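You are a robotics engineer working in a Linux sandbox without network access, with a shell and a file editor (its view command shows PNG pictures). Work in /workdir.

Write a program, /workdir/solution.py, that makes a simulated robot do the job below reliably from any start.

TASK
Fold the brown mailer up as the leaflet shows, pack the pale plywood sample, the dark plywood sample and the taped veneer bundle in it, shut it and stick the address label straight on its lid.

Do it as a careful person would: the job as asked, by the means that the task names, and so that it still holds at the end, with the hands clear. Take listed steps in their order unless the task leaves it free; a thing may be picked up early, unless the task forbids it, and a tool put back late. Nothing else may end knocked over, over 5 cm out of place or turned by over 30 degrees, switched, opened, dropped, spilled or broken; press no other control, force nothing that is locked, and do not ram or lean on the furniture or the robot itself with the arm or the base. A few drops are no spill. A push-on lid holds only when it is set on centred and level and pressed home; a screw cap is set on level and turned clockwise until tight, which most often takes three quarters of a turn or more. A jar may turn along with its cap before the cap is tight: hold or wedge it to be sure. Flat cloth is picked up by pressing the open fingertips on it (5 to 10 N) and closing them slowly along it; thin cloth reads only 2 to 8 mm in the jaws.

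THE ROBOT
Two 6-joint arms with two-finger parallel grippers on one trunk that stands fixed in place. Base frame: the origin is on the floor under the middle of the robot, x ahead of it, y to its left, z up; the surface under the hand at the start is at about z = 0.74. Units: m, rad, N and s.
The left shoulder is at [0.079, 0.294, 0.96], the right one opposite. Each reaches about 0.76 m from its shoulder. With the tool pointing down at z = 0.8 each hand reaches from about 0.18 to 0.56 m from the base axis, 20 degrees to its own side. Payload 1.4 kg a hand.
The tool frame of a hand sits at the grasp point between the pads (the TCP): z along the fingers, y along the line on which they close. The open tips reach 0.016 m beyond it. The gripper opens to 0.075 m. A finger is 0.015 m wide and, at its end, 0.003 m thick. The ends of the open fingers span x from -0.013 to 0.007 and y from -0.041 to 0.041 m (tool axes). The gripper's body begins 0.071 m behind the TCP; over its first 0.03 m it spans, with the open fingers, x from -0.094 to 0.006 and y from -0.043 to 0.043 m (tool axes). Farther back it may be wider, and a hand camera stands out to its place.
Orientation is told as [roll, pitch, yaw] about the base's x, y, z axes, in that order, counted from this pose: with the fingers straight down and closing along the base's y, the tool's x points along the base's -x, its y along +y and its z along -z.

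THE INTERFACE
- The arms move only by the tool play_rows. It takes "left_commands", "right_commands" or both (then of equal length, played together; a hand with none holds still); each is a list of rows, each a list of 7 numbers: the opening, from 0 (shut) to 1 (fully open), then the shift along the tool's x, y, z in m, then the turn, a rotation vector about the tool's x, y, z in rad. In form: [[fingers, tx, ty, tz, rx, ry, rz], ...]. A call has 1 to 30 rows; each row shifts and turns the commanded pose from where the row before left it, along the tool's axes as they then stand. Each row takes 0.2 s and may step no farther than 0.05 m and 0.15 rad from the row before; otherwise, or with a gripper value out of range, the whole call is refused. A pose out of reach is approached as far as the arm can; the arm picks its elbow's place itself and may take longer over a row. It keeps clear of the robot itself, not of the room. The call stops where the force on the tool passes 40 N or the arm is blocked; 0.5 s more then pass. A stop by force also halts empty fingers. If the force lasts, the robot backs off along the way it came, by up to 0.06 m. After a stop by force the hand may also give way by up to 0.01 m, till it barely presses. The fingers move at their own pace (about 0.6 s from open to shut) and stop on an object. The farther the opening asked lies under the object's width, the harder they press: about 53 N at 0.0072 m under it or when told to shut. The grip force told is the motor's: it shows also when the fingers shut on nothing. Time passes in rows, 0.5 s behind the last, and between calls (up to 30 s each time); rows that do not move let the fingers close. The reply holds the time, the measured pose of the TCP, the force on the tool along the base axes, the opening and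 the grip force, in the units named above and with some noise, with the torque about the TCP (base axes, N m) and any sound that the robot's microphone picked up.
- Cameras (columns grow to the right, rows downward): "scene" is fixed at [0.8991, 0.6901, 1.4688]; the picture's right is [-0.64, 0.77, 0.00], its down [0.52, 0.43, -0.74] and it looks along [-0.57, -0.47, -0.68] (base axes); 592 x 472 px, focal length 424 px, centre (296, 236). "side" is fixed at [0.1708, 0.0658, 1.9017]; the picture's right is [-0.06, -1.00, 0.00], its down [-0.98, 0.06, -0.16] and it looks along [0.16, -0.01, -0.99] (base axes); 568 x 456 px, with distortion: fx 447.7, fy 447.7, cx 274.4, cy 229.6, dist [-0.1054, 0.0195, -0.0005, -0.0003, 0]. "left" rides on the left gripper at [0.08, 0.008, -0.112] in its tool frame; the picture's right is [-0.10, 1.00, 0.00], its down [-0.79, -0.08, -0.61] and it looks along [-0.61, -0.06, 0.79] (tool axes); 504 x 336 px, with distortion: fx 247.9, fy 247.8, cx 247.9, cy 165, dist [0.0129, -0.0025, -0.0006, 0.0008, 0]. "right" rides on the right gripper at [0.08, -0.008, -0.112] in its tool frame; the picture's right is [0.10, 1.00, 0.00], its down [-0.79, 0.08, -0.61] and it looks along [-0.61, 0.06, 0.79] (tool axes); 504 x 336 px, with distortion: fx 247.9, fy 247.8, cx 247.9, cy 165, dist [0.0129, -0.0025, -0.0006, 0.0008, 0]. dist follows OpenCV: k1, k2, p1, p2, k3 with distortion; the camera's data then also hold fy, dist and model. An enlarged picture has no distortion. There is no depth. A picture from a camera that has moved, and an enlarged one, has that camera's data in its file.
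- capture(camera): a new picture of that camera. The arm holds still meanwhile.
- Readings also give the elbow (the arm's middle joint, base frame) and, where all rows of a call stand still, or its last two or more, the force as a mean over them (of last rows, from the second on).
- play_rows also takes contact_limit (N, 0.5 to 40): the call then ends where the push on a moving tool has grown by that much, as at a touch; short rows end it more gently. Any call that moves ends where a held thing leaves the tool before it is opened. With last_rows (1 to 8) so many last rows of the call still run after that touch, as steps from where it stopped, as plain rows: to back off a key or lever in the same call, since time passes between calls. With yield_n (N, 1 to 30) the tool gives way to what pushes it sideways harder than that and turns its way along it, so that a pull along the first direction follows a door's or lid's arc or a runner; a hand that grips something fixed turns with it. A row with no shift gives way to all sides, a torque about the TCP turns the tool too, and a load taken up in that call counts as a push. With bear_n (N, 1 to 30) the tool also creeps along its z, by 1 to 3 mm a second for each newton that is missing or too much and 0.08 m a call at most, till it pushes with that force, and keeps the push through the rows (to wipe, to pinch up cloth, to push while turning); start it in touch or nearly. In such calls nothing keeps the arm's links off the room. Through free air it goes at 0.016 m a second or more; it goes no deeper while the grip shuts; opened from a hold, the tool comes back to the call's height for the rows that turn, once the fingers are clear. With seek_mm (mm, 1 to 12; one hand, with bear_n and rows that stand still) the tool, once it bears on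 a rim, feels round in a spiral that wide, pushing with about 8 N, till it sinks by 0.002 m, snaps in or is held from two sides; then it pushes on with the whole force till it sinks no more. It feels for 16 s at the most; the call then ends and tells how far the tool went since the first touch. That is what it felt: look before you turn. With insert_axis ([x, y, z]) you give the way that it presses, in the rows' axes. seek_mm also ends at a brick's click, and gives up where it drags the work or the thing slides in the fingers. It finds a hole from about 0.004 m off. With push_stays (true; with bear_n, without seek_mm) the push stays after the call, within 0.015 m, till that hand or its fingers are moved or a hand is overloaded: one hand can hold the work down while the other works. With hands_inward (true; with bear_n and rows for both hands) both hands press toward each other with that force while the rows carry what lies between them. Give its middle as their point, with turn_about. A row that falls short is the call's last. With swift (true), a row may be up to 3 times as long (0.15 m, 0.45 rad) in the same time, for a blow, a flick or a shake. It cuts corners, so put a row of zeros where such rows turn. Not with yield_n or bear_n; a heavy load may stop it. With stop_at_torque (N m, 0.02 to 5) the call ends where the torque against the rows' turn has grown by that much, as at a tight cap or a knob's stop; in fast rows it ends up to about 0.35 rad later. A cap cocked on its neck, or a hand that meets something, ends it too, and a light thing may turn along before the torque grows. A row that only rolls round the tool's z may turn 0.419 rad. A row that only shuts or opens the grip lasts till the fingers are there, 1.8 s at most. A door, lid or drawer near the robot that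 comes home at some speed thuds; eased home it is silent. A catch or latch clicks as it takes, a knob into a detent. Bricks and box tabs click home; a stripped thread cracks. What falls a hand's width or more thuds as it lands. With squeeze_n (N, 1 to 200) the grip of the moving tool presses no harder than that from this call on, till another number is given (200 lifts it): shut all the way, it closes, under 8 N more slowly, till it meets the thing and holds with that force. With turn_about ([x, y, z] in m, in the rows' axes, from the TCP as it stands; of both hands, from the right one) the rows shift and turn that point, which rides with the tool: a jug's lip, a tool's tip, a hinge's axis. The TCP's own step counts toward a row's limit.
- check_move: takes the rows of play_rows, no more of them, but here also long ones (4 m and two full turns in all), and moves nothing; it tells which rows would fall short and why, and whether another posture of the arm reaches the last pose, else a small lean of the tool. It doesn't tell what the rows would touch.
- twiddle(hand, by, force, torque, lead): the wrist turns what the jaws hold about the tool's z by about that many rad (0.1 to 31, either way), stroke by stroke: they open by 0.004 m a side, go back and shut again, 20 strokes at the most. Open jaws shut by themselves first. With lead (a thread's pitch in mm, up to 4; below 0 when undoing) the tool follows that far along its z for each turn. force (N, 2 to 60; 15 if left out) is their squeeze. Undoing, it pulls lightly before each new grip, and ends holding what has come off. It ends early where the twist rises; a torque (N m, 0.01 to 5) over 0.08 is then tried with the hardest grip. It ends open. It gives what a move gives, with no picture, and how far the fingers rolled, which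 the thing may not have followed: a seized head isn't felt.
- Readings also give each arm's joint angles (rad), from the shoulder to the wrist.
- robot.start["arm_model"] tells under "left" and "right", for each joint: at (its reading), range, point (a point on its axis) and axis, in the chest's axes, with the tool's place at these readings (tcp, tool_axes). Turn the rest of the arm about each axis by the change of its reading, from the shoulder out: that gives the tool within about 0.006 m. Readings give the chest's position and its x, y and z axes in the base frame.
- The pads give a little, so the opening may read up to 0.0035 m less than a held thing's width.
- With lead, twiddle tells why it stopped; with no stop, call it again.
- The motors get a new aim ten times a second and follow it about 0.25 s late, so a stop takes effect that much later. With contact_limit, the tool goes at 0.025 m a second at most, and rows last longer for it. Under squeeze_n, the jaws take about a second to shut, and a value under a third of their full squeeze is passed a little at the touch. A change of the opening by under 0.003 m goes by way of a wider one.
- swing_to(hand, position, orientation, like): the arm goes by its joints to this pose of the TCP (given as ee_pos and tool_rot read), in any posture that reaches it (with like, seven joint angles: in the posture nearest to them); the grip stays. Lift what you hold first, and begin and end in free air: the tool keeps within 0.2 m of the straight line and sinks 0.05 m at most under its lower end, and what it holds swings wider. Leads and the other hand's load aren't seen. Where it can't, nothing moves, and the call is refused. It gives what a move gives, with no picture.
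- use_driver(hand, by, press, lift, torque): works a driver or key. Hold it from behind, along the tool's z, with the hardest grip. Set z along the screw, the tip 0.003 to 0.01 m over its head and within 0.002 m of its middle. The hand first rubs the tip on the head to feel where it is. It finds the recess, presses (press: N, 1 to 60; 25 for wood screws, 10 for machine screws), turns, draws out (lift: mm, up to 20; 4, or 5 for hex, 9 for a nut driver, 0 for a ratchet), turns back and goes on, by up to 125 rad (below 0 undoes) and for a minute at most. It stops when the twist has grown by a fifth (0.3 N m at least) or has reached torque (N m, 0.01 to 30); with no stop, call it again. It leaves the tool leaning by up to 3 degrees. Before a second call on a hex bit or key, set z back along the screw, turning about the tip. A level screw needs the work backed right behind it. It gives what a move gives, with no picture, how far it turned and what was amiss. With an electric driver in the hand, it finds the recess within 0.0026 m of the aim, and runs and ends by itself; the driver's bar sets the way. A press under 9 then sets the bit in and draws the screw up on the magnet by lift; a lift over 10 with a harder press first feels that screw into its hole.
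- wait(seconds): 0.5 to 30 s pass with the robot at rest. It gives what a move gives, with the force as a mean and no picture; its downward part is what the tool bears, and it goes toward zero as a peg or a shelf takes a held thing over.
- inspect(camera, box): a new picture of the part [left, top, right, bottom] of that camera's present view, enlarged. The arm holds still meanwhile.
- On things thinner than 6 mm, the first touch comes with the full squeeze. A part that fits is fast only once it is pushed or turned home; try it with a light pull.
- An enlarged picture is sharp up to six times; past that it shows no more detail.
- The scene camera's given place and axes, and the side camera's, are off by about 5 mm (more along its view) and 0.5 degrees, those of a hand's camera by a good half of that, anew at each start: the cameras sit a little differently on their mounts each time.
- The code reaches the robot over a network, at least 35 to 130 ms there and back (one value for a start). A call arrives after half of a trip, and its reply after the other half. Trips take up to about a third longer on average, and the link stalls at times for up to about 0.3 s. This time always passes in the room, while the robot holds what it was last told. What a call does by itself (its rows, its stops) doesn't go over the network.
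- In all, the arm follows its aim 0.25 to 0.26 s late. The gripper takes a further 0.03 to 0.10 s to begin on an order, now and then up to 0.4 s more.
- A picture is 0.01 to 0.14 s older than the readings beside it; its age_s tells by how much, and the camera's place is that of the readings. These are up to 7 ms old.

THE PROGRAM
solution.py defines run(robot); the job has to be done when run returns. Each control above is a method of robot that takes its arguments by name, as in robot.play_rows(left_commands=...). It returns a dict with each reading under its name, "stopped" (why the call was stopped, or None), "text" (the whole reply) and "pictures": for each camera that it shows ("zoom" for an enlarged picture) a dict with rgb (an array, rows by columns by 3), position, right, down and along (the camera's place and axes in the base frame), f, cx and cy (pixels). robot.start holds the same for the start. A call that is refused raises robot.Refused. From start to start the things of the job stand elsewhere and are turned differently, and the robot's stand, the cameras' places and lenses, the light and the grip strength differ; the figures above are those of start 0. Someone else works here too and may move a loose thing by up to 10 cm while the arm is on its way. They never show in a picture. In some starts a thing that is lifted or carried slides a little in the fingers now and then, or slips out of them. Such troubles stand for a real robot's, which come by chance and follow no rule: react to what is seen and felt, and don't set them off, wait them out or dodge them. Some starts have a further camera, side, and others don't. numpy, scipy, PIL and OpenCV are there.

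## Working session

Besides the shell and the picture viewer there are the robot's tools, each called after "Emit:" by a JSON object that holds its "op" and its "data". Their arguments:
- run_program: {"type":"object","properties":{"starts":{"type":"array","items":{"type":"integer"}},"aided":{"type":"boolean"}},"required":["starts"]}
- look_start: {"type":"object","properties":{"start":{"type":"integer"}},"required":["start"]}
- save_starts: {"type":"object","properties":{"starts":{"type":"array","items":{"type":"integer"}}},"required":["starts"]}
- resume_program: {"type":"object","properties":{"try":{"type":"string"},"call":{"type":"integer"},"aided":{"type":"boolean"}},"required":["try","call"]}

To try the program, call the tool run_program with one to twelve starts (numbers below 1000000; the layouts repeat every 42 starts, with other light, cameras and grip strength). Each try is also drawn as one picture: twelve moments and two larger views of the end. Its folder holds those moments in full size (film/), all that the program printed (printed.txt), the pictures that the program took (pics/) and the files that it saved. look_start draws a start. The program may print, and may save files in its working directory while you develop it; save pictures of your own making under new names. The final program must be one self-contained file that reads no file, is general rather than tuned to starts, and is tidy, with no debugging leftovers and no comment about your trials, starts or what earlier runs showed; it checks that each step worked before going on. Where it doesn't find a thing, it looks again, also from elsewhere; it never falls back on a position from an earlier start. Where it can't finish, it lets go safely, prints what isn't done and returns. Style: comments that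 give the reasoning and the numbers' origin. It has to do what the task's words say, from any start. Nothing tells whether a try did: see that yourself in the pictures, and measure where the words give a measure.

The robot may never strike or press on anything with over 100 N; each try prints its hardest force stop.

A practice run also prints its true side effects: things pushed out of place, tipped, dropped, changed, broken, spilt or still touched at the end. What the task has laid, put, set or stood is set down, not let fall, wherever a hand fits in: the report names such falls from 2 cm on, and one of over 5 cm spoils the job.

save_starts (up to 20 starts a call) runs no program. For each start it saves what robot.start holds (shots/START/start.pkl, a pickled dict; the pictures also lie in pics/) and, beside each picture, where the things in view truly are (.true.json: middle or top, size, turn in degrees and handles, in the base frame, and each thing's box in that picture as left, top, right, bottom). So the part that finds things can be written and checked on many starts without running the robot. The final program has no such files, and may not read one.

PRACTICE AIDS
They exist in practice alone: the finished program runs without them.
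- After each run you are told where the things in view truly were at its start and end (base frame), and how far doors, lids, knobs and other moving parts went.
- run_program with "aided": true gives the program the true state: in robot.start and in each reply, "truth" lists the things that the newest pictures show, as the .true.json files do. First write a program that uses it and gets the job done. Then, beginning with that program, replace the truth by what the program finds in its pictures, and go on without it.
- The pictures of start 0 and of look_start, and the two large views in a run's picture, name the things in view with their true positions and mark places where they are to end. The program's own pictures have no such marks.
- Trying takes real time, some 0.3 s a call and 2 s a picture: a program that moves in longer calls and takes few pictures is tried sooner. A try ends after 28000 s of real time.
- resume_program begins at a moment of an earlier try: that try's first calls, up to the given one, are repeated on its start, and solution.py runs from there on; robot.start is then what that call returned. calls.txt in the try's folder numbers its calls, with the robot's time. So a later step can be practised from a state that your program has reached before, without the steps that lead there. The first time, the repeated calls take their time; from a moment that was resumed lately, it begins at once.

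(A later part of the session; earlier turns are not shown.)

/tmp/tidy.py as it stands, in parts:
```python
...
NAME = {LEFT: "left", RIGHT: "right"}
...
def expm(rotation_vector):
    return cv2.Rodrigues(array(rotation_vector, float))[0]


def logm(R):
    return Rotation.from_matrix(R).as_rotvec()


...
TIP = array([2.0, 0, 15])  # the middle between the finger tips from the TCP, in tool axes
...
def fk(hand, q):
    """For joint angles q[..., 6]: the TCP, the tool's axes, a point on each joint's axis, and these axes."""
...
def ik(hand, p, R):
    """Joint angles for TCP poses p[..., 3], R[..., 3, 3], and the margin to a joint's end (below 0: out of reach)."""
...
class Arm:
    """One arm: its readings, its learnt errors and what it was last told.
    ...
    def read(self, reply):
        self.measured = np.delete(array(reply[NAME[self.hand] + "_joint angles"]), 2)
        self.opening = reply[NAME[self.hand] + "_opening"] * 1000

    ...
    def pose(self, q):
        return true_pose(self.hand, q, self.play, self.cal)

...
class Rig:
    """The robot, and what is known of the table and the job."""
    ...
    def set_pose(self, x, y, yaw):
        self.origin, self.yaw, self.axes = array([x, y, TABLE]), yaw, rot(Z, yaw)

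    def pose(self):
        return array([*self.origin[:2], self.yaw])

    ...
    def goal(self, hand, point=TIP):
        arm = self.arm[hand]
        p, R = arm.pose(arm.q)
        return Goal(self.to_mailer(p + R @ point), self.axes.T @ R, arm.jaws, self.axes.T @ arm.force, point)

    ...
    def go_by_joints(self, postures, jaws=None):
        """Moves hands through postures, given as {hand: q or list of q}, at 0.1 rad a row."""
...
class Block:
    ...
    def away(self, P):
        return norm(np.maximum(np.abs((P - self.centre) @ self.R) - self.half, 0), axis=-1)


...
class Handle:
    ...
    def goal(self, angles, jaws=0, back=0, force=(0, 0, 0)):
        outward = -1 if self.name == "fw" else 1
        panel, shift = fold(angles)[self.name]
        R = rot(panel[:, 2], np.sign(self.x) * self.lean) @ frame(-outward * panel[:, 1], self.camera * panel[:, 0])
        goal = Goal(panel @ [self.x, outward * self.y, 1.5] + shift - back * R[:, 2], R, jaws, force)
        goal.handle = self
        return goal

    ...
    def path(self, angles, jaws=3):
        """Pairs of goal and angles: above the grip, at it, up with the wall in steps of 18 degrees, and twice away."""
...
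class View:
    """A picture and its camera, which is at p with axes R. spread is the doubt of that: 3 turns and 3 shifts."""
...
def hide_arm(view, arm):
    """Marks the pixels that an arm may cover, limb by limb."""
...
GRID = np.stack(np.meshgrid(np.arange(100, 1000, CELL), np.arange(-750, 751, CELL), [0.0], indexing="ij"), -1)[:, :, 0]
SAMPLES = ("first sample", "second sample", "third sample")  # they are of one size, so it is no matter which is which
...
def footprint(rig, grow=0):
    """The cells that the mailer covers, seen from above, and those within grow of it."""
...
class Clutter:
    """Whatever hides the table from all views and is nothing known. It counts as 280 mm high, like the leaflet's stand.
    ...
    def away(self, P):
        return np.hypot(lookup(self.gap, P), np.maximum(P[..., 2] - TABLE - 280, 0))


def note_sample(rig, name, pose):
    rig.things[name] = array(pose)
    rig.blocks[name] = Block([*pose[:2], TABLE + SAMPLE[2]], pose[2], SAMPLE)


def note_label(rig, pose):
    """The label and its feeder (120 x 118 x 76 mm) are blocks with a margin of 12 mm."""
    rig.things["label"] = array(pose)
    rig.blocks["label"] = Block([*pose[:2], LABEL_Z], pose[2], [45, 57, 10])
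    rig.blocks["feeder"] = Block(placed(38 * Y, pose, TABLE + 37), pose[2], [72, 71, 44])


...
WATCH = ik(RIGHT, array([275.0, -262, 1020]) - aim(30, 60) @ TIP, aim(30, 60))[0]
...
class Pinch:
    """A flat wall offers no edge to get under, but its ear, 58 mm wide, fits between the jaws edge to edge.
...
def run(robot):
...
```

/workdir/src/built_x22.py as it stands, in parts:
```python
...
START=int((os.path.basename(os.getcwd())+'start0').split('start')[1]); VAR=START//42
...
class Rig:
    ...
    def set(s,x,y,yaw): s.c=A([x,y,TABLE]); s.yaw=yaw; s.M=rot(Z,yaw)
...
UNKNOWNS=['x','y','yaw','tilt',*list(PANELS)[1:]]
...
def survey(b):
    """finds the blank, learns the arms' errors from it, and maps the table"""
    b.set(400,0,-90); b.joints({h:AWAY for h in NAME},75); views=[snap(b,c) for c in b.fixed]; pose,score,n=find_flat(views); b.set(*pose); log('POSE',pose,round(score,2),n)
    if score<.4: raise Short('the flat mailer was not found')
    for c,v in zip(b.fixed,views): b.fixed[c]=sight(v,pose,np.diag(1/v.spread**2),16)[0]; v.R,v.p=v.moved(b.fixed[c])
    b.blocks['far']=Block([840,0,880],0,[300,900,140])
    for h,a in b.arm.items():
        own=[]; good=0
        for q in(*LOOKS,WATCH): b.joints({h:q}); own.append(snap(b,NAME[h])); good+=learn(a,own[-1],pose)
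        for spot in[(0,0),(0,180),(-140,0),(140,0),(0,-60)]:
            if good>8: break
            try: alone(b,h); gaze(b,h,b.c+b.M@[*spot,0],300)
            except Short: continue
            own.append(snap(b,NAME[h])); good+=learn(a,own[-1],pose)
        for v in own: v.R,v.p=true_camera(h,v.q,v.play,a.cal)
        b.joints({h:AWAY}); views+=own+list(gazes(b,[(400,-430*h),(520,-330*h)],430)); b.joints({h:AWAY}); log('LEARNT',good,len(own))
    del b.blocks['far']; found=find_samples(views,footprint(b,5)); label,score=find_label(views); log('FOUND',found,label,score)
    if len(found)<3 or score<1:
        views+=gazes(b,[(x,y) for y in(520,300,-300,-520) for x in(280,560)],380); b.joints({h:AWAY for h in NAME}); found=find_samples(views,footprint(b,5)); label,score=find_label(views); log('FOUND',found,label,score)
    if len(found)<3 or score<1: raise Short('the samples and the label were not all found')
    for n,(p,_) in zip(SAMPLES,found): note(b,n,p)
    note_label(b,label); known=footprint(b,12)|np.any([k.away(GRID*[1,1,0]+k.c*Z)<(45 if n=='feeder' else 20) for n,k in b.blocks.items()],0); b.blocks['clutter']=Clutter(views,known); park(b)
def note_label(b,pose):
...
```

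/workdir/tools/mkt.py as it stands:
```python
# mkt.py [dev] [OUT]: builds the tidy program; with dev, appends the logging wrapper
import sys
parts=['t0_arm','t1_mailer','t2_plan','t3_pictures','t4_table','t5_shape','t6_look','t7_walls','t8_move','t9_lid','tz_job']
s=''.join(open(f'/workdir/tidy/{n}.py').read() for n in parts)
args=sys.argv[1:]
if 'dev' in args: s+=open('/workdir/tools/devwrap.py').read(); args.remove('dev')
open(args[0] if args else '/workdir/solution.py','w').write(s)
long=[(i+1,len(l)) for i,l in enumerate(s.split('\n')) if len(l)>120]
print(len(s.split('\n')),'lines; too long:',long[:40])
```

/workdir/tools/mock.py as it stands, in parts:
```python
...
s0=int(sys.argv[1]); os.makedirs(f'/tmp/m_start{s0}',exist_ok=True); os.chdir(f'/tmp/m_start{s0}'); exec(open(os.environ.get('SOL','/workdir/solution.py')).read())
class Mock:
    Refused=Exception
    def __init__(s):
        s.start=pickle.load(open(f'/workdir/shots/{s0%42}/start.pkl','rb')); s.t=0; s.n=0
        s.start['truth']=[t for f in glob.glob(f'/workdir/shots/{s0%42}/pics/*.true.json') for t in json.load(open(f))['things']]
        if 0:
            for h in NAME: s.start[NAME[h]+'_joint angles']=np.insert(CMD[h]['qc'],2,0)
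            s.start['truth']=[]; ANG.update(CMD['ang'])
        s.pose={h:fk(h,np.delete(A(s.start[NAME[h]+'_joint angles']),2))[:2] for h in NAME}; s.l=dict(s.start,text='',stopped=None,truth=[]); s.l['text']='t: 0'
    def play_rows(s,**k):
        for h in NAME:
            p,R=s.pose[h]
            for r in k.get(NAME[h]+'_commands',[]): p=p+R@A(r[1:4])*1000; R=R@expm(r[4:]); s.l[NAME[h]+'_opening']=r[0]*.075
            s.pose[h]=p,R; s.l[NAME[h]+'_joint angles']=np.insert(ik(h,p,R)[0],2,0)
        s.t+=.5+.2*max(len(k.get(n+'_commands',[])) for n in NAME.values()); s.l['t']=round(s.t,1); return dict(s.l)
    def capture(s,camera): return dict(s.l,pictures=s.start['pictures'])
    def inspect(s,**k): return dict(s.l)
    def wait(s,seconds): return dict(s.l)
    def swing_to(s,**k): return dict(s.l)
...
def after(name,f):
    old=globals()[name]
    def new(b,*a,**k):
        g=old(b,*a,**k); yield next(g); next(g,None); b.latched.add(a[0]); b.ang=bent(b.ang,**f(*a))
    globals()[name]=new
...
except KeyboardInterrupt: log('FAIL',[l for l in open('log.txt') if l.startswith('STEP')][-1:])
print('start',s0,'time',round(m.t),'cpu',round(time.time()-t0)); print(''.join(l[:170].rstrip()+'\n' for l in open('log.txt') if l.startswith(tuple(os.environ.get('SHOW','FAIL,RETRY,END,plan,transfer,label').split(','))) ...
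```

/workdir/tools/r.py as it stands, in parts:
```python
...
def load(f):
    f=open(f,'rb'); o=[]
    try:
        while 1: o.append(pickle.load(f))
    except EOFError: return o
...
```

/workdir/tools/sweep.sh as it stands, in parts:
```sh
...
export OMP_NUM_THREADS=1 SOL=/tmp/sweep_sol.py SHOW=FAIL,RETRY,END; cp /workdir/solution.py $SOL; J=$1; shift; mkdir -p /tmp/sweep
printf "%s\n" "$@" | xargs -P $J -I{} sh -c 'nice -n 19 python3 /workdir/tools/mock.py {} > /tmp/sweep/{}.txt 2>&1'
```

```bash
cd /workdir; cat > tools/mock2.py <<'EOF'
# the tidy program on an ideal robot: mock2.py START ; dumps rows to /tmp/m_startN/rows_tidy.pkl
import os,sys,pickle,json,glob,traceback
s0=int(sys.argv[1]); os.makedirs(f'/tmp/m_start{s0}',exist_ok=True); os.chdir(f'/tmp/m_start{s0}'); exec(compile(open(os.environ.get('SOL','/tmp/tidy.py')).read(),os.environ.get('SOL','/tmp/tidy.py'),'exec'))
CALLS=[]
class Mock:
    class Refused(Exception): pass
    def __init__(s):
        s.start=pickle.load(open(f'/workdir/shots/{s0%42}/start.pkl','rb')); s.t=0
        s.th={t['name']:t for f in glob.glob(f'/workdir/shots/{s0%42}/pics/*.true.json') for t in json.load(open(f))['things']}
        s.pose={h:fk(h,np.delete(array(s.start[NAME[h]+'_joint angles']),2))[:2] for h in NAME}; s.l=dict(s.start,text='t: 0',stopped=None)
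    def play_rows(s,**k):
        for h in NAME:
            p,R=s.pose[h]
            for r in k.get(NAME[h]+'_commands',[]): p=p+R@array(r[1:4])*1000; R=R@expm(r[4:]); s.l[NAME[h]+'_opening']=r[0]*.075
            s.pose[h]=p,R; s.l[NAME[h]+'_joint angles']=np.insert(ik(h,p,R)[0],2,0)
        s.t+=.5+.2*max(len(k.get(n+'_commands',[])) for n in NAME.values()); s.l['t']=round(s.t,1)
        CALLS.append((STEP[0],{n:len(v) if n.endswith('commands') else v for n,v in k.items()},np.r_[s.pose[-1][0],logm(s.pose[-1][1]),s.l['left_opening']*1000,s.pose[1][0],logm(s.pose[1][1]),s.l['right_opening']*1000]))
        return dict(s.l)
    def capture(s,camera): return dict(s.l,pictures=s.start['pictures'])
    def inspect(s,**k): return dict(s.l)
    def wait(s,seconds): CALLS.append((STEP[0],{'wait':seconds},np.zeros(14))); return dict(s.l)
    def swing_to(s,**k): return dict(s.l)
STEP=['survey']
Rig.missing_force=lambda s,h:array([0,0,1e-6]); Rig.at=lambda s,h,pt=TIP:s.goal(h,pt).p; Rig.tool_axes=lambda s,h:s.goal(h).R
_latch=latch
def latch(rig,*a):
    _latch(rig,*a); rig.clicks+=1
_tk=Pinch.take
def _take(*a):
    try: _tk(*a)
    except Trouble as e:
        if 'ear slips' not in str(e): raise
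Pinch.take=_take
fit_sheet=lambda *a:(array([2,1,0,-4,1,3,0.]),1)
def look(rig): pass
def survey(rig):
    t=m.th['brown mailer']; rig.set_pose(t['centre'][0]*1000,t['centre'][1]*1000,(t['yaw']+270)%360-270)
    rig.go_by_joints({h:WATCH for h in NAME},75); T={n.split()[0]:array([t['centre'][0]*1000,t['centre'][1]*1000,t['yaw']]) for n,t in m.th.items() if 'sample' in n or 'bundle' in n or n=='address label'}
    for n,k in zip(SAMPLES,('pale','dark','taped')): note_sample(rig,n,T[k])
    note_label(rig,T['address']); views=[View(p) for c,p in m.start['pictures'].items() if c in rig.fixed]
    for v in views:
        for h in NAME: hide_arm(v,Arm(h,dict(m.start,left_opening=.075,right_opening=.075)))
    known=footprint(rig,25)|np.any([k.away(GRID*[1,1,0]+k.centre*Z)<(55 if n=='feeder' else 30) for n,k in rig.blocks.items()],0)|((GRID[...,0]<590)&(GRID[...,0]>200)&(np.abs(GRID[...,1]-40)<600)); rig.blocks['clutter']=c=Clutter(views,known)
    if os.path.exists('clutter.pkl'):
        gap,table=pickle.load(open('clutter.pkl','rb')); print('clutter differs',np.abs(gap-c.gap).max(),(table!=c.table).sum()); c.gap,c.table=gap,table
_pf=perform
def perform(rig,step,parts,elsewhere):
    STEP[0]=step.name
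    try: _pf(rig,step,parts,elsewhere)
    except Exception: traceback.print_exc(); raise
    if os.environ.get('V'): print(step.name,parts,rig.pose().round(),round(m.t))
def retreat(rig): raise KeyboardInterrupt
fit_block=lambda v,p,*a:(array(p),1); seek=lambda *a:0; snap=lambda *a:None; find_label=lambda v:(0,0); fit_label=lambda v,p:(B.things['label'],1)
_rd=Arm.read
def _r(s,l): _rd(s,l); s.opening=47 if abs(s.opening-40)<.1 else s.opening
Arm.read=_r; _i=Rig.__init__
def _init(s,r): global B; B=s; _i(s,r)
Rig.__init__=_init
if os.environ.get('NOCLOCK'): time.process_time=lambda:0
m=Mock(); t0=time.time()
try: run(m)
except KeyboardInterrupt: print('FAIL',STEP)
pickle.dump(CALLS,open('rows_tidy.pkl','wb'))
print('start',s0,'time',round(m.t),'cpu',round(time.time()-t0),'calls',len(CALLS))
EOF
python3 - <<'EOF'
s=open('/workdir/tools/mock.py').read()
s=s.replace("s.l['t']=round(s.t,1); return dict(s.l)","s.l['t']=round(s.t,1); CALLS.append(('',{n:len(v) if n.endswith('commands') else v for n,v in k.items()},np.r_[s.pose[-1][0],logm(s.pose[-1][1]),s.l['left_opening']*1000,s.pose[1][0],logm(s.pose[1][1]),s.l['right_opening']*1000])); return dict(s.l)")
s=s.replace("def wait(s,seconds): return","def wait(s,seconds): CALLS.append(('',{'wait':seconds},np.zeros(14))); return")
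s=s.replace("class Mock:","CALLS=[]\nif os.environ.get('NOCLOCK'): time.process_time=lambda:0\nclass Mock:")
s=s.replace("b.blocks['clutter']=Clutter(views,known)","b.blocks['clutter']=c=Clutter(views,known); pickle.dump((c.gap,c.table),open('clutter.pkl','wb'))")
s=s.replace("print('start',s0","pickle.dump(CALLS,open('rows_dense.pkl','wb'))\nprint('start',s0")
open('/workdir/tools/mock.py','w').write(s)
EOF
cat > tools/cmp.py <<'EOF'
import sys,pickle,difflib,numpy as np
np.set_printoptions(precision=1,suppress=True,linewidth=200)
d=f'/tmp/m_start{sys.argv[1]}/'; a=pickle.load(open(d+'rows_dense.pkl','rb')); b=pickle.load(open(d+'rows_tidy.pkl','rb'))
W=np.array([1,1,1,57,57,57,1]*2)
def same(x,y): return x[1]==y[1] and np.abs((x[2]-y[2])*W).max()<.3
i=j=n=0; last=None
while i<len(a) and j<len(b):
    if same(a[i],b[j]): i+=1; j+=1; continue
    nx=next(((i+u,j+t-u) for t in range(1,400) for u in range(t+1) if i+u<len(a) and j+t-u<len(b) and a[i+u][2].any() and same(a[i+u],b[j+t-u])),(len(a),len(b)))
    print('DIFF',b[j][0],'dense',i,nx[0],'tidy',j,nx[1]); n+=1
    if n<=int(sys.argv[2]): print('  ',a[i][1],a[i][2]*W); print('  ',b[j][1],b[j][2]*W)
    i,j=nx
print(len(a),len(b),n,'differences')
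EOF
export OMP_NUM_THREADS=1; python3 tools/mkt.py /tmp/tidy.py
(NOCLOCK=1 SOL=/workdir/src/built_x22.py SHOW=FAIL,RETRY,END python3 tools/mock.py 12 > /tmp/d12.txt 2>&1 &
NOCLOCK=1 V=1 python3 tools/mock2.py 12 2>&1 | tail -40; wait); cat /tmp/d12.txt; python3 tools/cmp.py 12 5
```

```text
3500 lines; too long: []
crease the front wall ['fw'] [ 464.  131. -218.] 56
raise the front wall ['fw'] [ 464.  131. -218.] 89
fold the back ears ['rbe', 'lbe'] [ 404.   71. -116.] 178
fold the back ears ['lbe'] [ 404.   71. -116.] 217
raise the back wall ['rbe', 'lbe'] [ 404.   71. -116.] 267
fold the front ears ['rfe', 'lfe'] [ 404.   71. -116.] 301
fold the front ears ['rfe'] [ 404.   71. -116.] 337
raise the sides ['row', 'low'] [ 404.   71. -116.] 371
raise the sides ['row'] [ 424.   31. -104.] 422
roll the sides in ['row', 'low'] [ 424.   31. -104.] 468
roll the sides in ['row'] [ 424.   31. -104.] 513
pack the samples ['first sample', 'second sample', 'third sample'] [ 424.   31. -104.] 537
pack the samples ['second sample', 'third sample'] [ 424.   31. -104.] 561
pack the samples ['third sample'] [ 424.   31. -104.] 588
fold the wings ['rlw', 'llw'] [ 424.   31. -104.] 626
fold the wings ['rlw'] [ 424.   31. -104.] 662
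fold the tuck flap ['tf'] [ 424.   31. -104.] 687
shut the lid ['l'] [ 424.   31. -104.] 721
stick the label on ['label'] [ 424.   31. -104.] 806
Done: the mailer is packed and shut, and its label is straight to 0 degrees.
start 12 time 811 cpu 33 calls 494
start 12 time 804 cpu 34
END None [1, 1, 1, 1, 1, 1, 1, 1, 1, 1, 1, 1, 1, 1, 1, 1, 1, 1, 1] 0

DIFF roll the sides in dense 294 299 tidy 294 299
   {'right_commands': 12} [435.5 129.3 848.7  18.2 146.9  -5.8  24.  448.  -84.1 795.8  17.5 165.7  -1.8   0. ]
   {'right_commands': 2} [435.5 129.3 848.7  18.2 146.9  -5.8  24.  405.9 -77.6 777.3  11.3 131.3  -8.3   0. ]
DIFF roll the sides in dense 322 323 tidy 322 323
   {'left_commands': 4} [368.9 117.8 781.  124.7  97.3 -30.8   0.  389.8 -61.1 849.8  19.5 156.9  -2.3  24. ]
   {'left_commands': 2} [368.9 117.8 781.  124.7  97.3 -30.8   0.  389.8 -61.1 849.8  19.5 156.9  -2.3  24. ]
492 494 2 differences
```

```bash
cd /workdir; export OMP_NUM_THREADS=1; cat > tools/eq.sh <<'EOF'
#!/bin/bash
export OMP_NUM_THREADS=1; cd /workdir
for s in "$@"; do
timeout 400 env NOCLOCK=1 SOL=/workdir/src/built_x22.py SHOW=FAIL,RETRY python3 tools/mock.py $s 2>&1 | grep . ; timeout 400 env NOCLOCK=1 python3 tools/mock2.py $s 2>&1 | tail -12; python3 tools/cmp.py $s 0
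done
EOF
chmod +x tools/eq.sh; cp /tmp/tidy.py /tmp/tidy_eq.py; (SOL=/tmp/tidy_eq.py nohup tools/eq.sh 13 14 15 16 17 18 19 20 21 22 23 > /tmp/eq1.txt 2>&1 &) ; cat tools/r.py | cut -c1-300; ls runs/072_start336 runs/072_start336/pics | head -40; ls runs/072_start336/pics | wc -l; head -c 1500 runs/072_start336/calls.txt; grep -n "rec.pkl\|fits.pkl" src/*.py | grep -v built | cut -c1-420
```

```text
# offline state of a real run: fits(run) lists its looks; at(run,i) rebuilds the rig at look i; views(l) rebuilds its pictures
exec(open('/workdir/tools/o.py').read()); import glob
def load(f):
    f=open(f,'rb'); o=[]
    try:
        while 1: o.append(pickle.load(f))
    except EOFError: return o
def rdir(run): return '/workdir/runs/'+run.replace('/','_start')
def fits(run): return load(rdir(run)+'/fits.pkl')
def views(l):
    out=[]
    for d in l['views']:
        v=View({**d['pic'],'rgb':cv2.imdecode(d['pic']['rgb'],-1)}); v.R,v.p,v.spread=d['R'],d['p'],d['spread']; v.open=cv2.imdecode(d['open'],-1); prepare(v,[]); out.append(v)
    return out
def st(l,real=False): a=l['real'] if real else l['ang']; return A([*l['pose'],*[a[k] for k in UNKNOWNS[3:]]],float)
def at(run,i=-1):
    l=fits(run)[i]; b=Off(l['pose']); b.ang=dict(l['ang']); b.packed=l['packed']; b.things=l['things']; r=[e for e in load(rdir(run)+'/rec.pkl') if e[2]['t']<=l['t']][-1]
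    for h in NAME: a=Arm(h,r[2]); a.__dict__.update(r[1][h]); b.arm[h]=a
    for n in SAMPLES:
        if n not in b.packed: note(b,n,b.things[n])
    pose=b.things['label']; c=A([*pose[:2],LABEL_Z]); b.blocks['label']=Block(c,pose[2],[45,57,10]); b.blocks['feeder']=Block([*(c+38*rot(Z,pose[2])@Y)[:2],777],pose[2],[72,71,44])
    if 'clutter' in l: c=b.blocks['clutter']=Clutter.__new__(Clutter); c.gap=l['clutter'].astype(np.float32); c.table=l['table']
    return b
def draw(views,state,name='view/s.png',w=500):
    O=Outline(state); ims=[]
    for v in views:
        im=np.clip(v.rgb,0,255).astype(np.uint8)[...,::-1].copy(); im[v.open==0]//=2; k,step,n,ww,backed=O.seen(v); P=O.P[k]
        for u,bk in zip(v.pixel(P+step),backed): cv2.circle(im,tuple(np.round(u*8).astype(int)),6,(255,0,0) if bk else(0,0,255),-1,cv2.LINE_AA,3)
        s=min(w/im.shape[1],.8*w/im.shape[0]); im=cv2.resize(im,None,fx=s,fy=s,interpolation=cv2.INTER_AREA); ims.append(cv2.copyMakeBorder(im,0,int(.8*w)-im.shape[0],0,w-im.shape[1],0))
    row=np.hstack(ims)
    if name: cv2.imwrite(name,row)
    return row
exec(open('/workdir/src/x21.py').read().replace("LK=open('fits.pkl','wb')",''))
runs/072_start336:
calls.txt
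film
film.png
fits.pkl
log.txt
pics
printed.txt
rec.pkl
solution.py

runs/072_start336/pics:
000_left.json
000_left.png
000_right.json
000_right.png
000_scene.json
000_scene.png
000_side.json
000_side.png
002_scene.json
002_scene.png
003_side.json
003_side.png
005_left.json
005_left.png
007_left.json
007_left.png
010_left.json
010_left.png
012_left.json
012_left.png
014_left.json
014_left.png
017_left.json
017_left.png
019_left.json
019_left.png
022_left.json
022_left.png
278
1 2.6 s play_rows
2 2.7 s capture
3 2.9 s capture
4 5.0 s play_rows
5 5.1 s capture
6 7.4 s play_rows
7 7.5 s capture
8 10.6 s play_rows
9 10.7 s capture
10 12.7 s play_rows
11 12.9 s capture
12 14.7 s play_rows
13 14.8 s capture
14 17.7 s play_rows
15 17.8 s capture
16 20.3 s play_rows
17 20.4 s capture
18 23.9 s play_rows
19 24.0 s capture
20 27.7 s play_rows
21 27.8 s capture
22 34.3 s play_rows
23 34.4 s capture
24 37.5 s play_rows
25 41.3 s play_rows
26 41.5 s capture
27 42.9 s play_rows
28 43.0 s capture
29 47.3 s play_rows
30 49.3 s play_rows
31 49.4 s capture
32 51.7 s play_rows
33 51.8 s capture
34 54.9 s play_rows
35 55.0 s capture
36 57.3 s play_rows
37 57.4 s capture
38 59.2 s play_rows
39 59.4 s capture
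40 62.2 s play_rows
41 62.4 s capture
42 64.8 s play_rows
43 65.0 s capture
44 68.6 s play_rows
45 68.7 s capture
46 72.4 s play_rows
47 72.5 s capture
48 79.0 s play_rows
49 79.1 s capture
50 82.2 s play_rows
51 85.9 s play_rows
52 86.0 s capture
53 87.4 s play_rows
54 87.6 s capture
55 91.8 s play_rows
56 95.7 s play_rows
57 98.5 s play_rows
58 98.7 s inspect
59 98.8 s inspect
60 99.0 s inspect
61 99.1 s inspect
62 107.8 s play_rows
63 111.3 s play_rows
64 111.4 s capture
65 112.6 s play_rows
66 113.7 s play_rows
67 116.1 s play_rows
68 117.6 s play_rows
69 119.6 s play_rows
70 121.1 s play_rows
71 121.9 s play_rows
72 122.8 s play_rows
73 123.6 s play_rows
74 124.5 s play_rows
75 125.5 s play_rows
76 126.7 s play_rows
77 128.1 s play_rows
78 130.2 s play_rows
7src/dev.py:5:LOG=open('log.txt','w'); REC=open('rec.pkl','wb')
src/lib.py:9:LOG=open('log.txt','w'); REC=open('rec.pkl','wb')
src/lib_v1.py:5:LOG=open('log.txt','w'); REC=open('rec.pkl','wb')
src/lib_v3.py:6:LOG=open('log.txt','w'); REC=open('rec.pkl','wb')
src/x17.py:1:LK=open('fits.pkl','wb')
src/x18.py:1:LK=open('fits.pkl','wb')
src/x19.py:1:LK=open('fits.pkl','wb')
src/x20.py:1:LK=open('fits.pkl','wb')
src/x21.py:1:LK=open('fits.pkl','wb')
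src/x22.py:1:LK=open('fits.pkl','wb')
```

```bash
cd /workdir; cat tidy/t5_shape.py
```

```text
# ======================================================================================================================
# The mailer's shape in the pictures
# ======================================================================================================================

# A state of the mailer is an array of these. CREASES is the order in which they are searched: big panels first.
UNKNOWNS = ["x", "y", "yaw", "tilt", *list(PANELS)[1:]]
CREASES = ["bw", "fw", "l", "tf", *(side + panel for panel in ("ow", "fe", "be", "lw", "iw") for side in "rl")]
RANGES = {"fw": (0, 120), "bw": (0, 100), "l": (-40, 104), "tf": (-12, 124), "fe": (-44, 150), "be": (-44, 150),
          "ow": (0, 104), "lw": (-12, 140)}
LATCHED = {"ow": 90, "wt": 82, "iw": 96, "fe": 90, "be": 90}  # the angles of a side whose tabs are home
CORNERS = [np.c_[panel[3], np.full(len(panel[3]), 1.5)] for panel in PANELS.values()]


def panel_map():
    """The number of the panel at each mm of the flat blank, or -1; the blank's origin is at 256, 160."""
    numbers = np.full((512, 512), -1, np.int8)
    for number, panel in enumerate(PANELS.values()):
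        cv2.fillPoly(numbers, [np.round((array(panel[3]) + [256, 160])[:, ::-1] * 8).astype(np.int32)], number, shift=3)
    return numbers


def beyond_borders():
    """For each border point, the number of the panel beyond its crease, or -1 at a cut edge."""
    beyond = PANEL_AT[tuple(np.round((BORDER + 1.6 * BORDER_OUT)[:, :2] + [256, 160]).astype(int).T)]
    parents = array([list(PANELS).index(panel[0] or "base") for panel in PANELS.values()])
    hinged = (parents[beyond] == BORDER_PANEL) | (parents[BORDER_PANEL] == beyond)
    return np.where((beyond >= 0) & hinged & (beyond != BORDER_PANEL), beyond, -1)


PANEL_AT = panel_map()
BEYOND = beyond_borders()
RIM = np.flatnonzero((BEYOND > BORDER_PANEL) | (BEYOND < 0))  # the border points, with each crease once


def state_of(rig):
    return array([*rig.pose(), *map(rig.angles.get, UNKNOWNS[3:])])


def angles_of(state, latched):
    """The angles of a state. What reads nearly flat is flat, but for the lid and the ears, which may bend backward."""
    angles = {name: float(a) for name, a in zip(UNKNOWNS[3:], state[3:])}
    for name, a in angles.items():
        if abs(a) < (4 if name == "tilt" else 9) and name != "l" and name[1:] not in ("fe", "be"):
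            angles[name] = 0
    if angles["l"] > 85:  # the tuck flap is out of sight
        angles["tf"] = 80
    return {**angles, **{side + panel: a for side in latched for panel, a in LATCHED.items()}}


def angle_in(state, name):
    return state[UNKNOWNS.index(name)]


def changed(state, **angles):
    state = state.copy()
    for name, a in angles.items():
        state[UNKNOWNS.index(name)] = a
    return state


def shape(state):
    """The rotations and shifts of all panels in the base frame."""
    Rs, shifts = zip(*fold(dict(zip(UNKNOWNS[3:], state[3:]))).values())
    return rot(Z, state[2]) @ array(Rs), placed(array(shifts), state)


def border_points(Rs, shifts, which):
    panels = BORDER_PANEL[which]
    return np.einsum("nij,nj->ni", Rs[panels], BORDER[which] + 1.5 * Z) + shifts[panels]


class Outline:
    """Some border points of the mailer in a state: P, in the middle of the card, and the directions there."""

    def __init__(self, state, which):
        self.Rs, self.shifts = shape(state)
        self.which, self.P = which, border_points(self.Rs, self.shifts, which)
        own = self.Rs[BORDER_PANEL[which]]
        self.outward, self.normal = np.einsum("nij,nj->ni", own, BORDER_OUT[which]), own[:, :, 2]
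        self.along = np.cross(self.normal, self.outward)

    def seen(self, view):
        """The points that are on the card's silhouette in a view, and that no panel hides.

        Gives their numbers, their steps from the middle of the card to the silhouette, its outward directions, their
        weights (an edge seen end on counts little), and whether there is more card behind them.
        """
        own, beyond = BORDER_PANEL[self.which], BEYOND[self.which]
        eye = np.einsum("nji,nj->ni", self.Rs, view.p - self.shifts) - 1.5 * Z  # in each panel's frame
        index = np.flatnonzero((beyond < 0) | (eye[own, 2] * eye[beyond, 2] < 0))
        P, normal, outward = self.P[index], self.normal[index], self.outward[index]
        rays = P - view.p
        steep, flat = dot(rays, normal), dot(rays, outward)
        across = np.hypot(steep, flat)
        weights = across / np.sqrt(dot(rays, rays))
        away = (np.abs(steep) / across)[:, None] * outward - (np.sign(steep) * flat / across)[:, None] * normal
        steps = away * np.where(beyond[index] < 0, 1.5 * np.abs(flat) / across, 1.5)[:, None]
        # The ray to a point just outside meets each panel's plane at a depth: 0 at the point, 1 at the eye.
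        origins = np.einsum("nji,nj->in", self.Rs, self.shifts) + [[0], [0], [1.5]]
        turned_in = self.Rs.transpose(2, 0, 1).reshape(-1, 3) @ (P + steps + away).T
        x, y, z = turned_in.reshape(3, len(eye), -1) - origins[..., None]
        depth = z / (z - eye[:, 2:] + 1e-9)
        met = PANEL_AT[(x + depth * (eye[:, :1] - x) + 256.5).clip(0, 511).astype(int),
                       (y + depth * (eye[:, 1:2] - y) + 160.5).clip(0, 511).astype(int)] == np.arange(len(eye))[:, None]
        keep = ~(met & (depth > -0.003) & (depth < 1)).any(0) & (weights > 0.3)
        return index[keep], steps[keep], away[keep], weights[keep], (met & (depth < 0)).any(0)[keep]


def prepare(view, samples, clutter):
    """Adds maps for scoring to a view.

    tint is the brightness and the warmth, vote (at half size) is 1 for card and -1 for table, and edges tells how near
    an edge of each of eight directions is.
    """
    for block in samples:
        view.hide(block.centre + CUBE * (block.half + 3) @ block.R.T)
    view.tint = np.stack([np.log(light(view.rgb)), 4 * warmth(view.rgb)], -1)
    vote = cv2.resize((is_wood(view.rgb) * 1.0 - is_table(view.rgb)).astype(np.float32) * view.open, None, fx=0.5,
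                      fy=0.5, interpolation=cv2.INTER_AREA)
    # Brown things off the table, or among the clutter, aren't the mailer.
    v, u = np.indices(vote.shape) * 2
    rays = np.concatenate([(np.stack([u, v], -1) - view.centre) / view.focal, np.ones((*u.shape, 1))], -1) @ view.R.T
    rays /= np.maximum(-rays[..., 2:], 0.01)
    on_table, above_it = (view.p + rays * (view.p[2] - TABLE - z) for z in (0, 100))
    view.vote = np.minimum(vote, (lookup(clutter.table, on_table) > 0) & (lookup(clutter.gap, above_it) > 0))
    # An edge is a slope of the tint of some 2.5 % a pixel, much steeper across it than along it.
    dx, dy = (cv2.Sobel(view.tint, -1, *order, scale=1 / 8 / 0.025) for order in ((1, 0), (0, 1)))
    slopes = [cv2.magnitude(*cv2.split(cv2.addWeighted(dx, np.cos(a), dy, np.sin(a), 0)))
              for a in np.arange(8) * np.pi / 8]
    edges = [(slopes[i] - 1.2 * slopes[i - 4] - 0.5).clip(0, 1) for i in range(8)]
    view.edges = array([cv2.GaussianBlur(cv2.dilate(edge, np.ones((3, 3))), (7, 7), 1.5) for edge in edges])


def cover(views, state):
    """The area (square mm) of card, less that of table, that the mailer in this state would cover in the pictures."""
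    outlines = [corners @ R.T + shift for corners, R, shift in zip(CORNERS, *shape(state))]
    P, ends, total = np.vstack(outlines), np.cumsum([0, *map(len, outlines)]), 0
    for view in views:
        mask = np.zeros(view.vote.shape, np.uint8)
        U = (view.pixel(P) * 4 - 1.5).astype(np.int32)  # in eighths of the pixels of the vote
        for start, end in zip(ends, ends[1:]):
            cv2.fillPoly(mask, [U[start:end]], 1, shift=3)
        pixel_size = 2 * norm(P[0] - view.p) / view.focal[0]
        total += cv2.mean(view.vote, mask)[0] * cv2.countNonZero(mask) * pixel_size ** 2
    return total


def traced(views, state):
    """How much of the silhouette lies on edges, how much would by chance, and how much is in view (in 15 mm)."""
    outline, sums = Outline(state, RIM[::3]), np.zeros(3)
    for view in views:
        index, steps, _, weights, backed_by_card = outline.seen(view)
        P = outline.P[index] + steps
        U = view.pixel(P)
        du, dv = (view.pixel(P + outline.along[index]) - U).T
        u, v = (U + 0.5).clip(0, view.size - 1).astype(int).T
        weights = weights * view.open[v, u] * view.within(U)
        hits = view.edges[np.round(np.arctan2(du, -dv) * 8 / np.pi).astype(int) % 8, v, u]
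        sums += weights @ hits, weights @ (0.4 - 0.15 * backed_by_card), weights.sum()
    return sums


def evidence(views, state):
    """How well a state explains the pictures; 15 mm of edge count as much as a strip of card 10 mm wide along it."""
    found, chance, _ = traced(views, state)
    return found - chance + cover(views, state) / 150


def belief(views, state, guess):
    """The evidence, less a toll for each crease that isn't as expected."""
    return evidence(views, state) - 8 * np.minimum(np.abs(state - guess)[3:] / 20, 1).sum()


def polish(views, state, doubt, reaches):
    """Robust least squares of the silhouette on the edges, for the state and for small errors of each camera."""
    count = len(state)
    x, prior = np.zeros(count + 6 * len(views)), prior_of(doubt, *(view.spread for view in views))
    for reach in reaches:
        outline, slopes, residuals = Outline(state + x[:count], RIM), [], []
        nudged = [shape(state + x[:count] + 0.05 * e) for e in np.eye(count)]
        for view, first in zip(views, range(count, len(x), 6)):
            error = x[first:first + 6]
            camera = view.moved(error)
            index, steps, away, _, backed_by_card = outline.seen(view)
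            if not len(index):
                continue
            U, N = view.normals(outline.P[index] + steps, outline.along[index], away, camera)
            offsets = np.arange(-reach - 1, reach + 1.1, 0.5)
            tints = view.sample(U[:, None] + offsets[:, None] * N[:, None], view.tint)
            # Against more card an edge shows only in brightness; against the table the warmth falls.
            dimming, cooling = np.moveaxis(tints[:, :-4] - tints[:, 4:], -1, 0)
            contrast = np.where(backed_by_card[:, None], np.abs(dimming), np.maximum(cooling, 0.3 * np.abs(dimming)))
            off, found = peaks(offsets[2:-2], contrast, tints[:, :-4, 1] > -0.05, reach, 0.05)
            found &= view.shows(outline.P[index], U)
            index, steps, U, N = index[found], steps[found], U[found], N[found]
            J = np.zeros((len(index), len(x)))
            for column, panels in enumerate(nudged):
                J[:, column] = dot(view.pixel(border_points(*panels, RIM[index]) + steps, camera) - U, N) / 0.05
            for column, nudge in enumerate(0.01 * np.diag(view.spread), first):
                J[:, column] = dot(view.pixel(outline.P[index] + steps, view.moved(error + nudge)) - U, N) / nudge.sum()
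            slopes.append(J)
            residuals.append(-off[found])
        x = x + robust_step(np.vstack(slopes), np.concatenate(residuals), x, prior, max(1, reach / 3))[0]
    return state + x[:count]


def slid(views, state, sizes=(32, 16, 8, 4, 2)):
    """The state with the best pose, climbing by steps of these sizes; edges are too narrow for the big ones."""
    steps = np.eye(3, len(state)) * [[1], [1], [0.3]]
    for size in sizes:
        score = cover if size > 8 else evidence
        best = score(views, state)
        for _ in range(12):
            neighbours = state + size * np.r_[steps, -steps]
            scores = [score(views, neighbour) for neighbour in neighbours]
            if max(scores) <= best:
                break
            best, state = max(scores), neighbours[np.argmax(scores)]
    return state


def scanned(views, state, name, guess):
    """The state with the best angle of one crease. An inner wall is searched together with its outer wall."""
    def best(states):
        return max(states, key=lambda state: belief(views, state, guess))

    def side(outer, rolled):
        top = min(0.6 * rolled, 85)
        return changed(state, **{name[0] + "ow": outer, name[0] + "wt": top, name: rolled - top})

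    if name[1:] == "iw":
        outer, rolled = max(product(range(18, 91, 9), range(0, 181, 15)), key=lambda a: evidence(views, side(*a)))
        return best([state] + [side(outer + i, rolled + j) for i in (-5, 0, 5) for j in (-8, 0, 8)])
    if name == "tilt":  # the back wall either stays flat on the table or keeps its angle
        tipped = [changed(state, tilt=a, bw=bw) for a in range(6, 91, 6) for bw in (a, angle_in(state, "bw"))]
        return slid(views, best([changed(state, tilt=0)] + tipped), (8, 4, 2))
    state = best([state] + [changed(state, **{name: a}) for a in range(*RANGES.get(name) or RANGES[name[1:]], 4)])
    return best(changed(state, **{name: angle_in(state, name) + change}) for change in (-1.5, 0, 1.5))


def fit_mailer(views, guess, likely, hidden):
    """The state that explains the pictures, and the share of its silhouette that lies on edges.

    The creases that are likely to have changed are searched first, then all but the hidden ones till nothing gains.
    """
    def share(state):
        found, _, shown = traced(views, state)
        return found / max(shown, 40)

    def polished(state, *reaches):
        """Hidden creases keep their angles, and flat ones nearly."""
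        doubts = [0.1 if name in hidden or (name == "tilt" and not a) else 6 if a or name == "l" else 1.5
                  for name, a in zip(UNKNOWNS[3:], state[3:])]
        return polish(views, state, [5, 5, 2] + doubts, reaches)

    tried = []
    for has_moved in (False, True):
        state = slid(views, guess) if has_moved else guess
        for name in likely:
            state = scanned(views, state, name, guess)
        tried.append(polished(slid(views, state, (4, 2)), 6, 3))
        if share(tried[-1]) > 0.88:
            break
    state = max(tried, key=lambda state: evidence(views, state))
    for _ in range(4):
        before = state
        names = [name for name in CREASES
                 if name not in hidden and (name[1:] != "iw" or angle_in(state, name[0] + "ow") > 15)]
        for name in (["pose", "tilt"] if share(state) < 0.75 else []) + names:
            other = slid(views, state) if name == "pose" else scanned(views, state, name, guess)
            if belief(views, other, guess) - belief(views, state, guess) > 2:
                state = other
        if state is before:
            break
        state = polished(state, 6, 3)
    state = polished(state, 4, 3)
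    return state, share(state)
```

```bash
cd /workdir; export OMP_NUM_THREADS=1; cat > tools/devwrap.py <<'EOF'


# ---------------------------------------------------------------- development logging only
import pickle as _pk, traceback as _tb, builtins as _bi
_LOG=open('log.txt','w'); _LK=open('fits.pkl','wb'); _REC=open('rec.pkl','wb'); _S={'n':0}
def _log(*a): _bi.print(*a,file=_LOG,flush=True)
def print(*a):
    _bi.print(*a); _log('PRINT',_S['n'],*a)
    if 'again' in a[0] or 'Giving' in a[0]: _log(_tb.format_exc())
def _wrap(name,before=None,after=None):
    old=globals()[name]
    def new(*a,**k):
        if before: before(*a,**k)
        r=old(*a,**k)
        if after: after(r,*a,**k)
        return r
    globals()[name]=new
def _r(v,n=0): return np.round(array(v,float),n).tolist() if n else np.round(array(v,float)).astype(int).tolist()
_hear=Rig.hear
def _h(s,reply):
    _hear(s,reply); _S['n']+=1; _S['rig']=s
    _pk.dump((_S['n'],{h:dict(vars(a)) for h,a in s.arm.items()},{k:v for k,v in s.last.items() if k not in('pictures','arm_model')},s.pose()),_REC)
    t=reply.get('text',''); snd=[w for w in('click','thud','crack') if w in t]
    if reply.get('stopped') or snd: _log('  call',_S['n'],'t',reply.get('t'),snd,str(reply.get('stopped'))[:150])
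Rig.hear=_h
def _fm(r,views,guess,likely,hidden):
    g=_S['rig']
    vs=[dict(pic={**v._pic,'rgb':cv2.imencode('.png',v._pic['rgb'])[1]},open=cv2.imencode('.png',v.open)[1],R=v.R,p=v.p,spread=v.spread) for v in views]
    _pk.dump(dict(n=_S['n'],views=vs,guess=guess,likely=likely,hidden=hidden,state=r[0],share=r[1],latched=set(g.latched),things=dict(g.things),packed=dict(g.packed),clutter=g.blocks['clutter'].gap.astype(np.float16),table=g.blocks['clutter'].table),_LK); _LK.flush(); _REC.flush()
    _log('  fit',_S['n'],round(r[1],2),_r(r[0][:3]),' '.join(f'{k}{a:.0f}' for k,a in zip(UNKNOWNS[3:],r[0][3:]) if abs(a)>8))
_vi=View.__init__
def _v(s,pic): _vi(s,pic); s._pic=pic
View.__init__=_v
_wrap('fit_mailer',after=_fm)
_wrap('survey',after=lambda r,g:_log('SURVEY',_S['n'],_r(g.pose()),{k:_r(v) for k,v in g.things.items()},list(g.fixed)))
_wrap('learn',after=lambda r,*a:_S.setdefault('fit',[]).append(int(r)))
_wrap('calibrate',after=lambda r,g,h:_log('  calibrate',h,_S.pop('fit'),_r(deg(g.arm[h].cal[:6]),1)))
_wrap('perform',before=lambda g,step,parts,elsewhere:_log('STEP',step.name,parts,elsewhere,'call',_S['n'],'t',g.last['t'],'cpu',round(time.process_time())))
_wrap('plan_step',after=lambda r,g,*a:g is _S['rig'] and _log('  cost',round(float(r[0]),1)))
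_wrap('slide',before=lambda g,way:_log('  slide',_S['n'],_r(way[0]),_r(way[-1])))
_wrap('seek',after=lambda r,g,name,v:_log('  seek',_S['n'],name,r and round(r,1),_r(g.things[name])))
_wrap('fetch',after=lambda r,g,name,h,take,put,height:_log('  fetch',_S['n'],name,h,r,_r(put.p)))
_wrap('fit_label',after=lambda r,*a:_log('  label on feeder',_S['n'],_r(r[0]),round(r[1],2)))
_wrap('fit_sheet',after=lambda r,*a:_log('  sheet',_S['n'],_r(r[0]),round(r[1],2)))
_wrap('fit_block',after=lambda r,v,p,half,z,*a:780<z<812 and _log('  label on lid',_S['n'],_r(r[0]-p,1),round(r[1],2)))
_wrap('run',after=lambda r,robot:_log('END calls',_S['n'],'t',_S['rig'].last['t'],'cpu',round(time.process_time())))
EOF
python3 tools/mkt.py dev /tmp/dev.py
cat > tools/replay.py <<'EOF'
# the tidy survey and first look on the recorded pictures of a run: replay.py RUN START
import os,sys,pickle,json,glob
D=f'/workdir/runs/{sys.argv[1]}_start{sys.argv[2]}'; os.makedirs('/tmp/rp',exist_ok=True); os.chdir('/tmp/rp'); exec(compile(open('/tmp/dev.py').read(),'/tmp/dev.py','exec'))
def load(f):
    f=open(f,'rb'); o=[]
    try:
        while 1: o.append(pickle.load(f))
    except EOFError: return o
rec=load(D+'/rec.pkl'); print(str(len(rec)),[type(x) for x in rec[0]],rec[0][0] if not isinstance(rec[0][0],dict) else list(rec[0][0]))
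print(str(json.load(open(D+'/pics/005_left.json'))))
print(str(sorted(os.listdir(D+'/pics'))[60:90]))
print(str([e[2]['t'] for e in rec[:30]]))
EOF
python3 tools/replay.py 072 336; head -12 runs/072_start336/log.txt | cut -c1-250; cat /tmp/eq1.txt; sed -n 1,75p tidy/t3_pictures.py
```

```text
3546 lines; too long: [(3521, 148), (3527, 152), (3528, 281), (3529, 126), (3537, 156)]
575 [<class 'str'>, <class 'dict'>, <class 'dict'>] 
{'position': [0.2647, 0.3318, 0.9871], 'right': [0.2492, 0.8185, -0.5177], 'down': [0.8117, 0.1151, 0.5727], 'along': [0.5283, -0.5628, -0.6356], 'f': 247.9, 'cx': 247.9, 'cy': 165.0, 'fy': 247.8, 'dist': [0.0129, -0.0025, -0.0006, 0.0008, 0], 'model': 'radial', 'age_s': 0.1}
['071_zoom.json', '071_zoom.png', '072_zoom.json', '072_zoom.png', '073_zoom.json', '073_zoom.png', '074_zoom.json', '074_zoom.png', '078_left.json', '078_left.png', '097_right.json', '097_right.png', '139_zoom.json', '139_zoom.png', '140_zoom.json', '140_zoom.png', '141_zoom.json', '141_zoom.png', '142_zoom.json', '142_zoom.png', '175_zoom.json', '175_zoom.png', '176_zoom.json', '176_zoom.png', '177_zoom.json', '177_zoom.png', '178_zoom.json', '178_zoom.png', '212_zoom.json', '212_zoom.png']
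[2.6, 5.0, 7.4, 10.6, 12.7, 14.7, 17.7, 20.3, 23.9, 27.7, 34.3, 37.5, 41.3, 42.9, 47.3, 49.3, 51.7, 54.9, 57.3, 59.2, 62.2, 64.8, 68.6, 72.4, 79.0, 82.2, 85.9, 87.4, 91.8, 95.7]
POSE [357.4  -6.  -69.4] 0.94 781
  learn 329 5 [-1.9  3.4  4.9] [ 9.5 -5.9  9.6]
  learn 286 1 [-0.3  0.2 -0.3] [-1.2  0.  -1.9]
  learn 277 0 [-0.   0.1 -0.1] [ 0.1 -0.   0.1]
  learn 182 3 [ 0.1  0.  -0.2] [-0.6 -1.6 -0.7]
  learn 222 1 [-0.   0.2 -0.1] [ 0.7  0.2 -0. ]
  learn 150 2 [0.1 0.1 0.1] [-0.  -0.3  0.9]
  learn 227 3 [-0.  -0.1  0.1] [-0.1  1.2 -0.7]
  learn 263 1 [ 0.1 -0.   0.1] [ 0.1  0.4 -0.1]
  learn 108 1 [-0. -0.  0.] [-0.1 -0.2 -0.1]
  learn 369 2 [-0.1 -0.  -0. ] [-0.6 -0.4  0. ]
LEARNT 10 10
# ======================================================================================================================
# Pictures and edges
# ======================================================================================================================

GREEN = array([98, 123, 100.0])  # each picture is balanced so that the table top has this colour


class View:
    """A picture and its camera, which is at p with axes R. spread is the doubt of that: 3 turns and 3 shifts."""

    def __init__(self, picture):
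        self.p, self.R = array(picture["position"]) * 1000, frame(picture["along"], picture["right"])
        self.spread = np.r_[[rad(0.5)] * 3, 5, 5, 5]  # the task's figures for a fixed camera
        self.focal = array([picture["f"], picture.get("fy", picture["f"])])
        self.centre = array([picture["cx"], picture["cy"]])
        self.distortion = picture.get("dist", np.zeros(5))
        rgb = picture["rgb"].astype(np.float32)
        some = rgb[::4, ::4].reshape(-1, 3)
        green = some[(some[:, 1] > 1.1 * some[:, 0]) & (some[:, 1] > 1.05 * some[:, 2]) & (some[:, 1] > 45)]
        if len(green) > 150:
            rgb = rgb * (GREEN / np.median(green, 0)).astype(np.float32)
        self.rgb = cv2.GaussianBlur(rgb, (0, 0), 0.7)  # against the grain
        self.size = array(rgb.shape[1::-1])
        self.open = np.ones(rgb.shape[:2], np.uint8)  # the pixels that nothing hides
        self.q = self.play = None  # the arm's state, for a hand's camera

    def moved(self, error):
        return expm(error[:3]) @ self.R, self.p + error[3:]

    def pixel(self, P, camera=None):
        """Where the points P are in the picture; camera is another pose (R, p) for it."""
        R, p = camera or (self.R, self.p)
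        rays = (P - p) @ R
        U = (rays[..., :2] / np.maximum(rays[..., 2:], 5)).clip(-1.6, 1.6)
        k1, k2, p1, p2, _ = self.distortion
        if k1:
            x, y = U[..., 0], U[..., 1]
            square = x * x + y * y
            radial = 1 + k1 * square + k2 * square * square
            U = np.stack([x * radial + 2 * p1 * x * y + p2 * (square + 2 * x * x),
                          y * radial + p1 * (square + 2 * y * y) + 2 * p2 * x * y], -1)
        return U * self.focal + self.centre

    def sample(self, U, image=None):
        return cv2.remap(self.rgb if image is None else image, U[..., 0].astype(np.float32),
                         U[..., 1].astype(np.float32), cv2.INTER_LINEAR, borderMode=cv2.BORDER_REPLICATE)

    def within(self, U):
        return ((U > 3) & (U < self.size - 4)).all(-1)

    def shows(self, P, U):
        """Whether the points P, at the pixels U, are in front of the camera and not hidden."""
        ahead = (P - self.p) @ self.R[:, 2] > 0.55 * norm(P - self.p, axis=-1)
        unhidden = self.sample(U[None] if U.ndim == 2 else U, self.open).reshape(U.shape[:-1]) > 0
        return self.within(U) & ahead & unhidden

    def hide(self, P):
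        cv2.fillConvexPoly(self.open, cv2.convexHull(self.pixel(P).reshape(-1, 2).astype(np.int32)), 0)

    def normals(self, P, along, outward, camera=None):
        """The pixels of the edge points P and the edges' outward normals there."""
        U = self.pixel(P, camera)
        tangents = self.pixel(P + along, camera) - U
        N = tangents[:, ::-1] * [1, -1] / np.maximum(norm(tangents, axis=1), 1e-6)[:, None]
        return U, N * np.sign(dot(self.pixel(P + outward, camera) - U, N))[:, None]

    def find_edges(self, U, N, reach, contrast, fits, least):
        """Searches up to reach pixels from U along the normals N: which points have an edge, and where it is.

        contrast(fall, inner) scores the fall of colour over 2 pixels; fits(inner, outer) tests the colours 3 pixels
        to either side.
        """
        offsets = np.arange(-reach - 3, reach + 3.1, 0.5)
        lines = U[:, None] + offsets[:, None] * N[:, None]
        colours = self.sample(lines)
```

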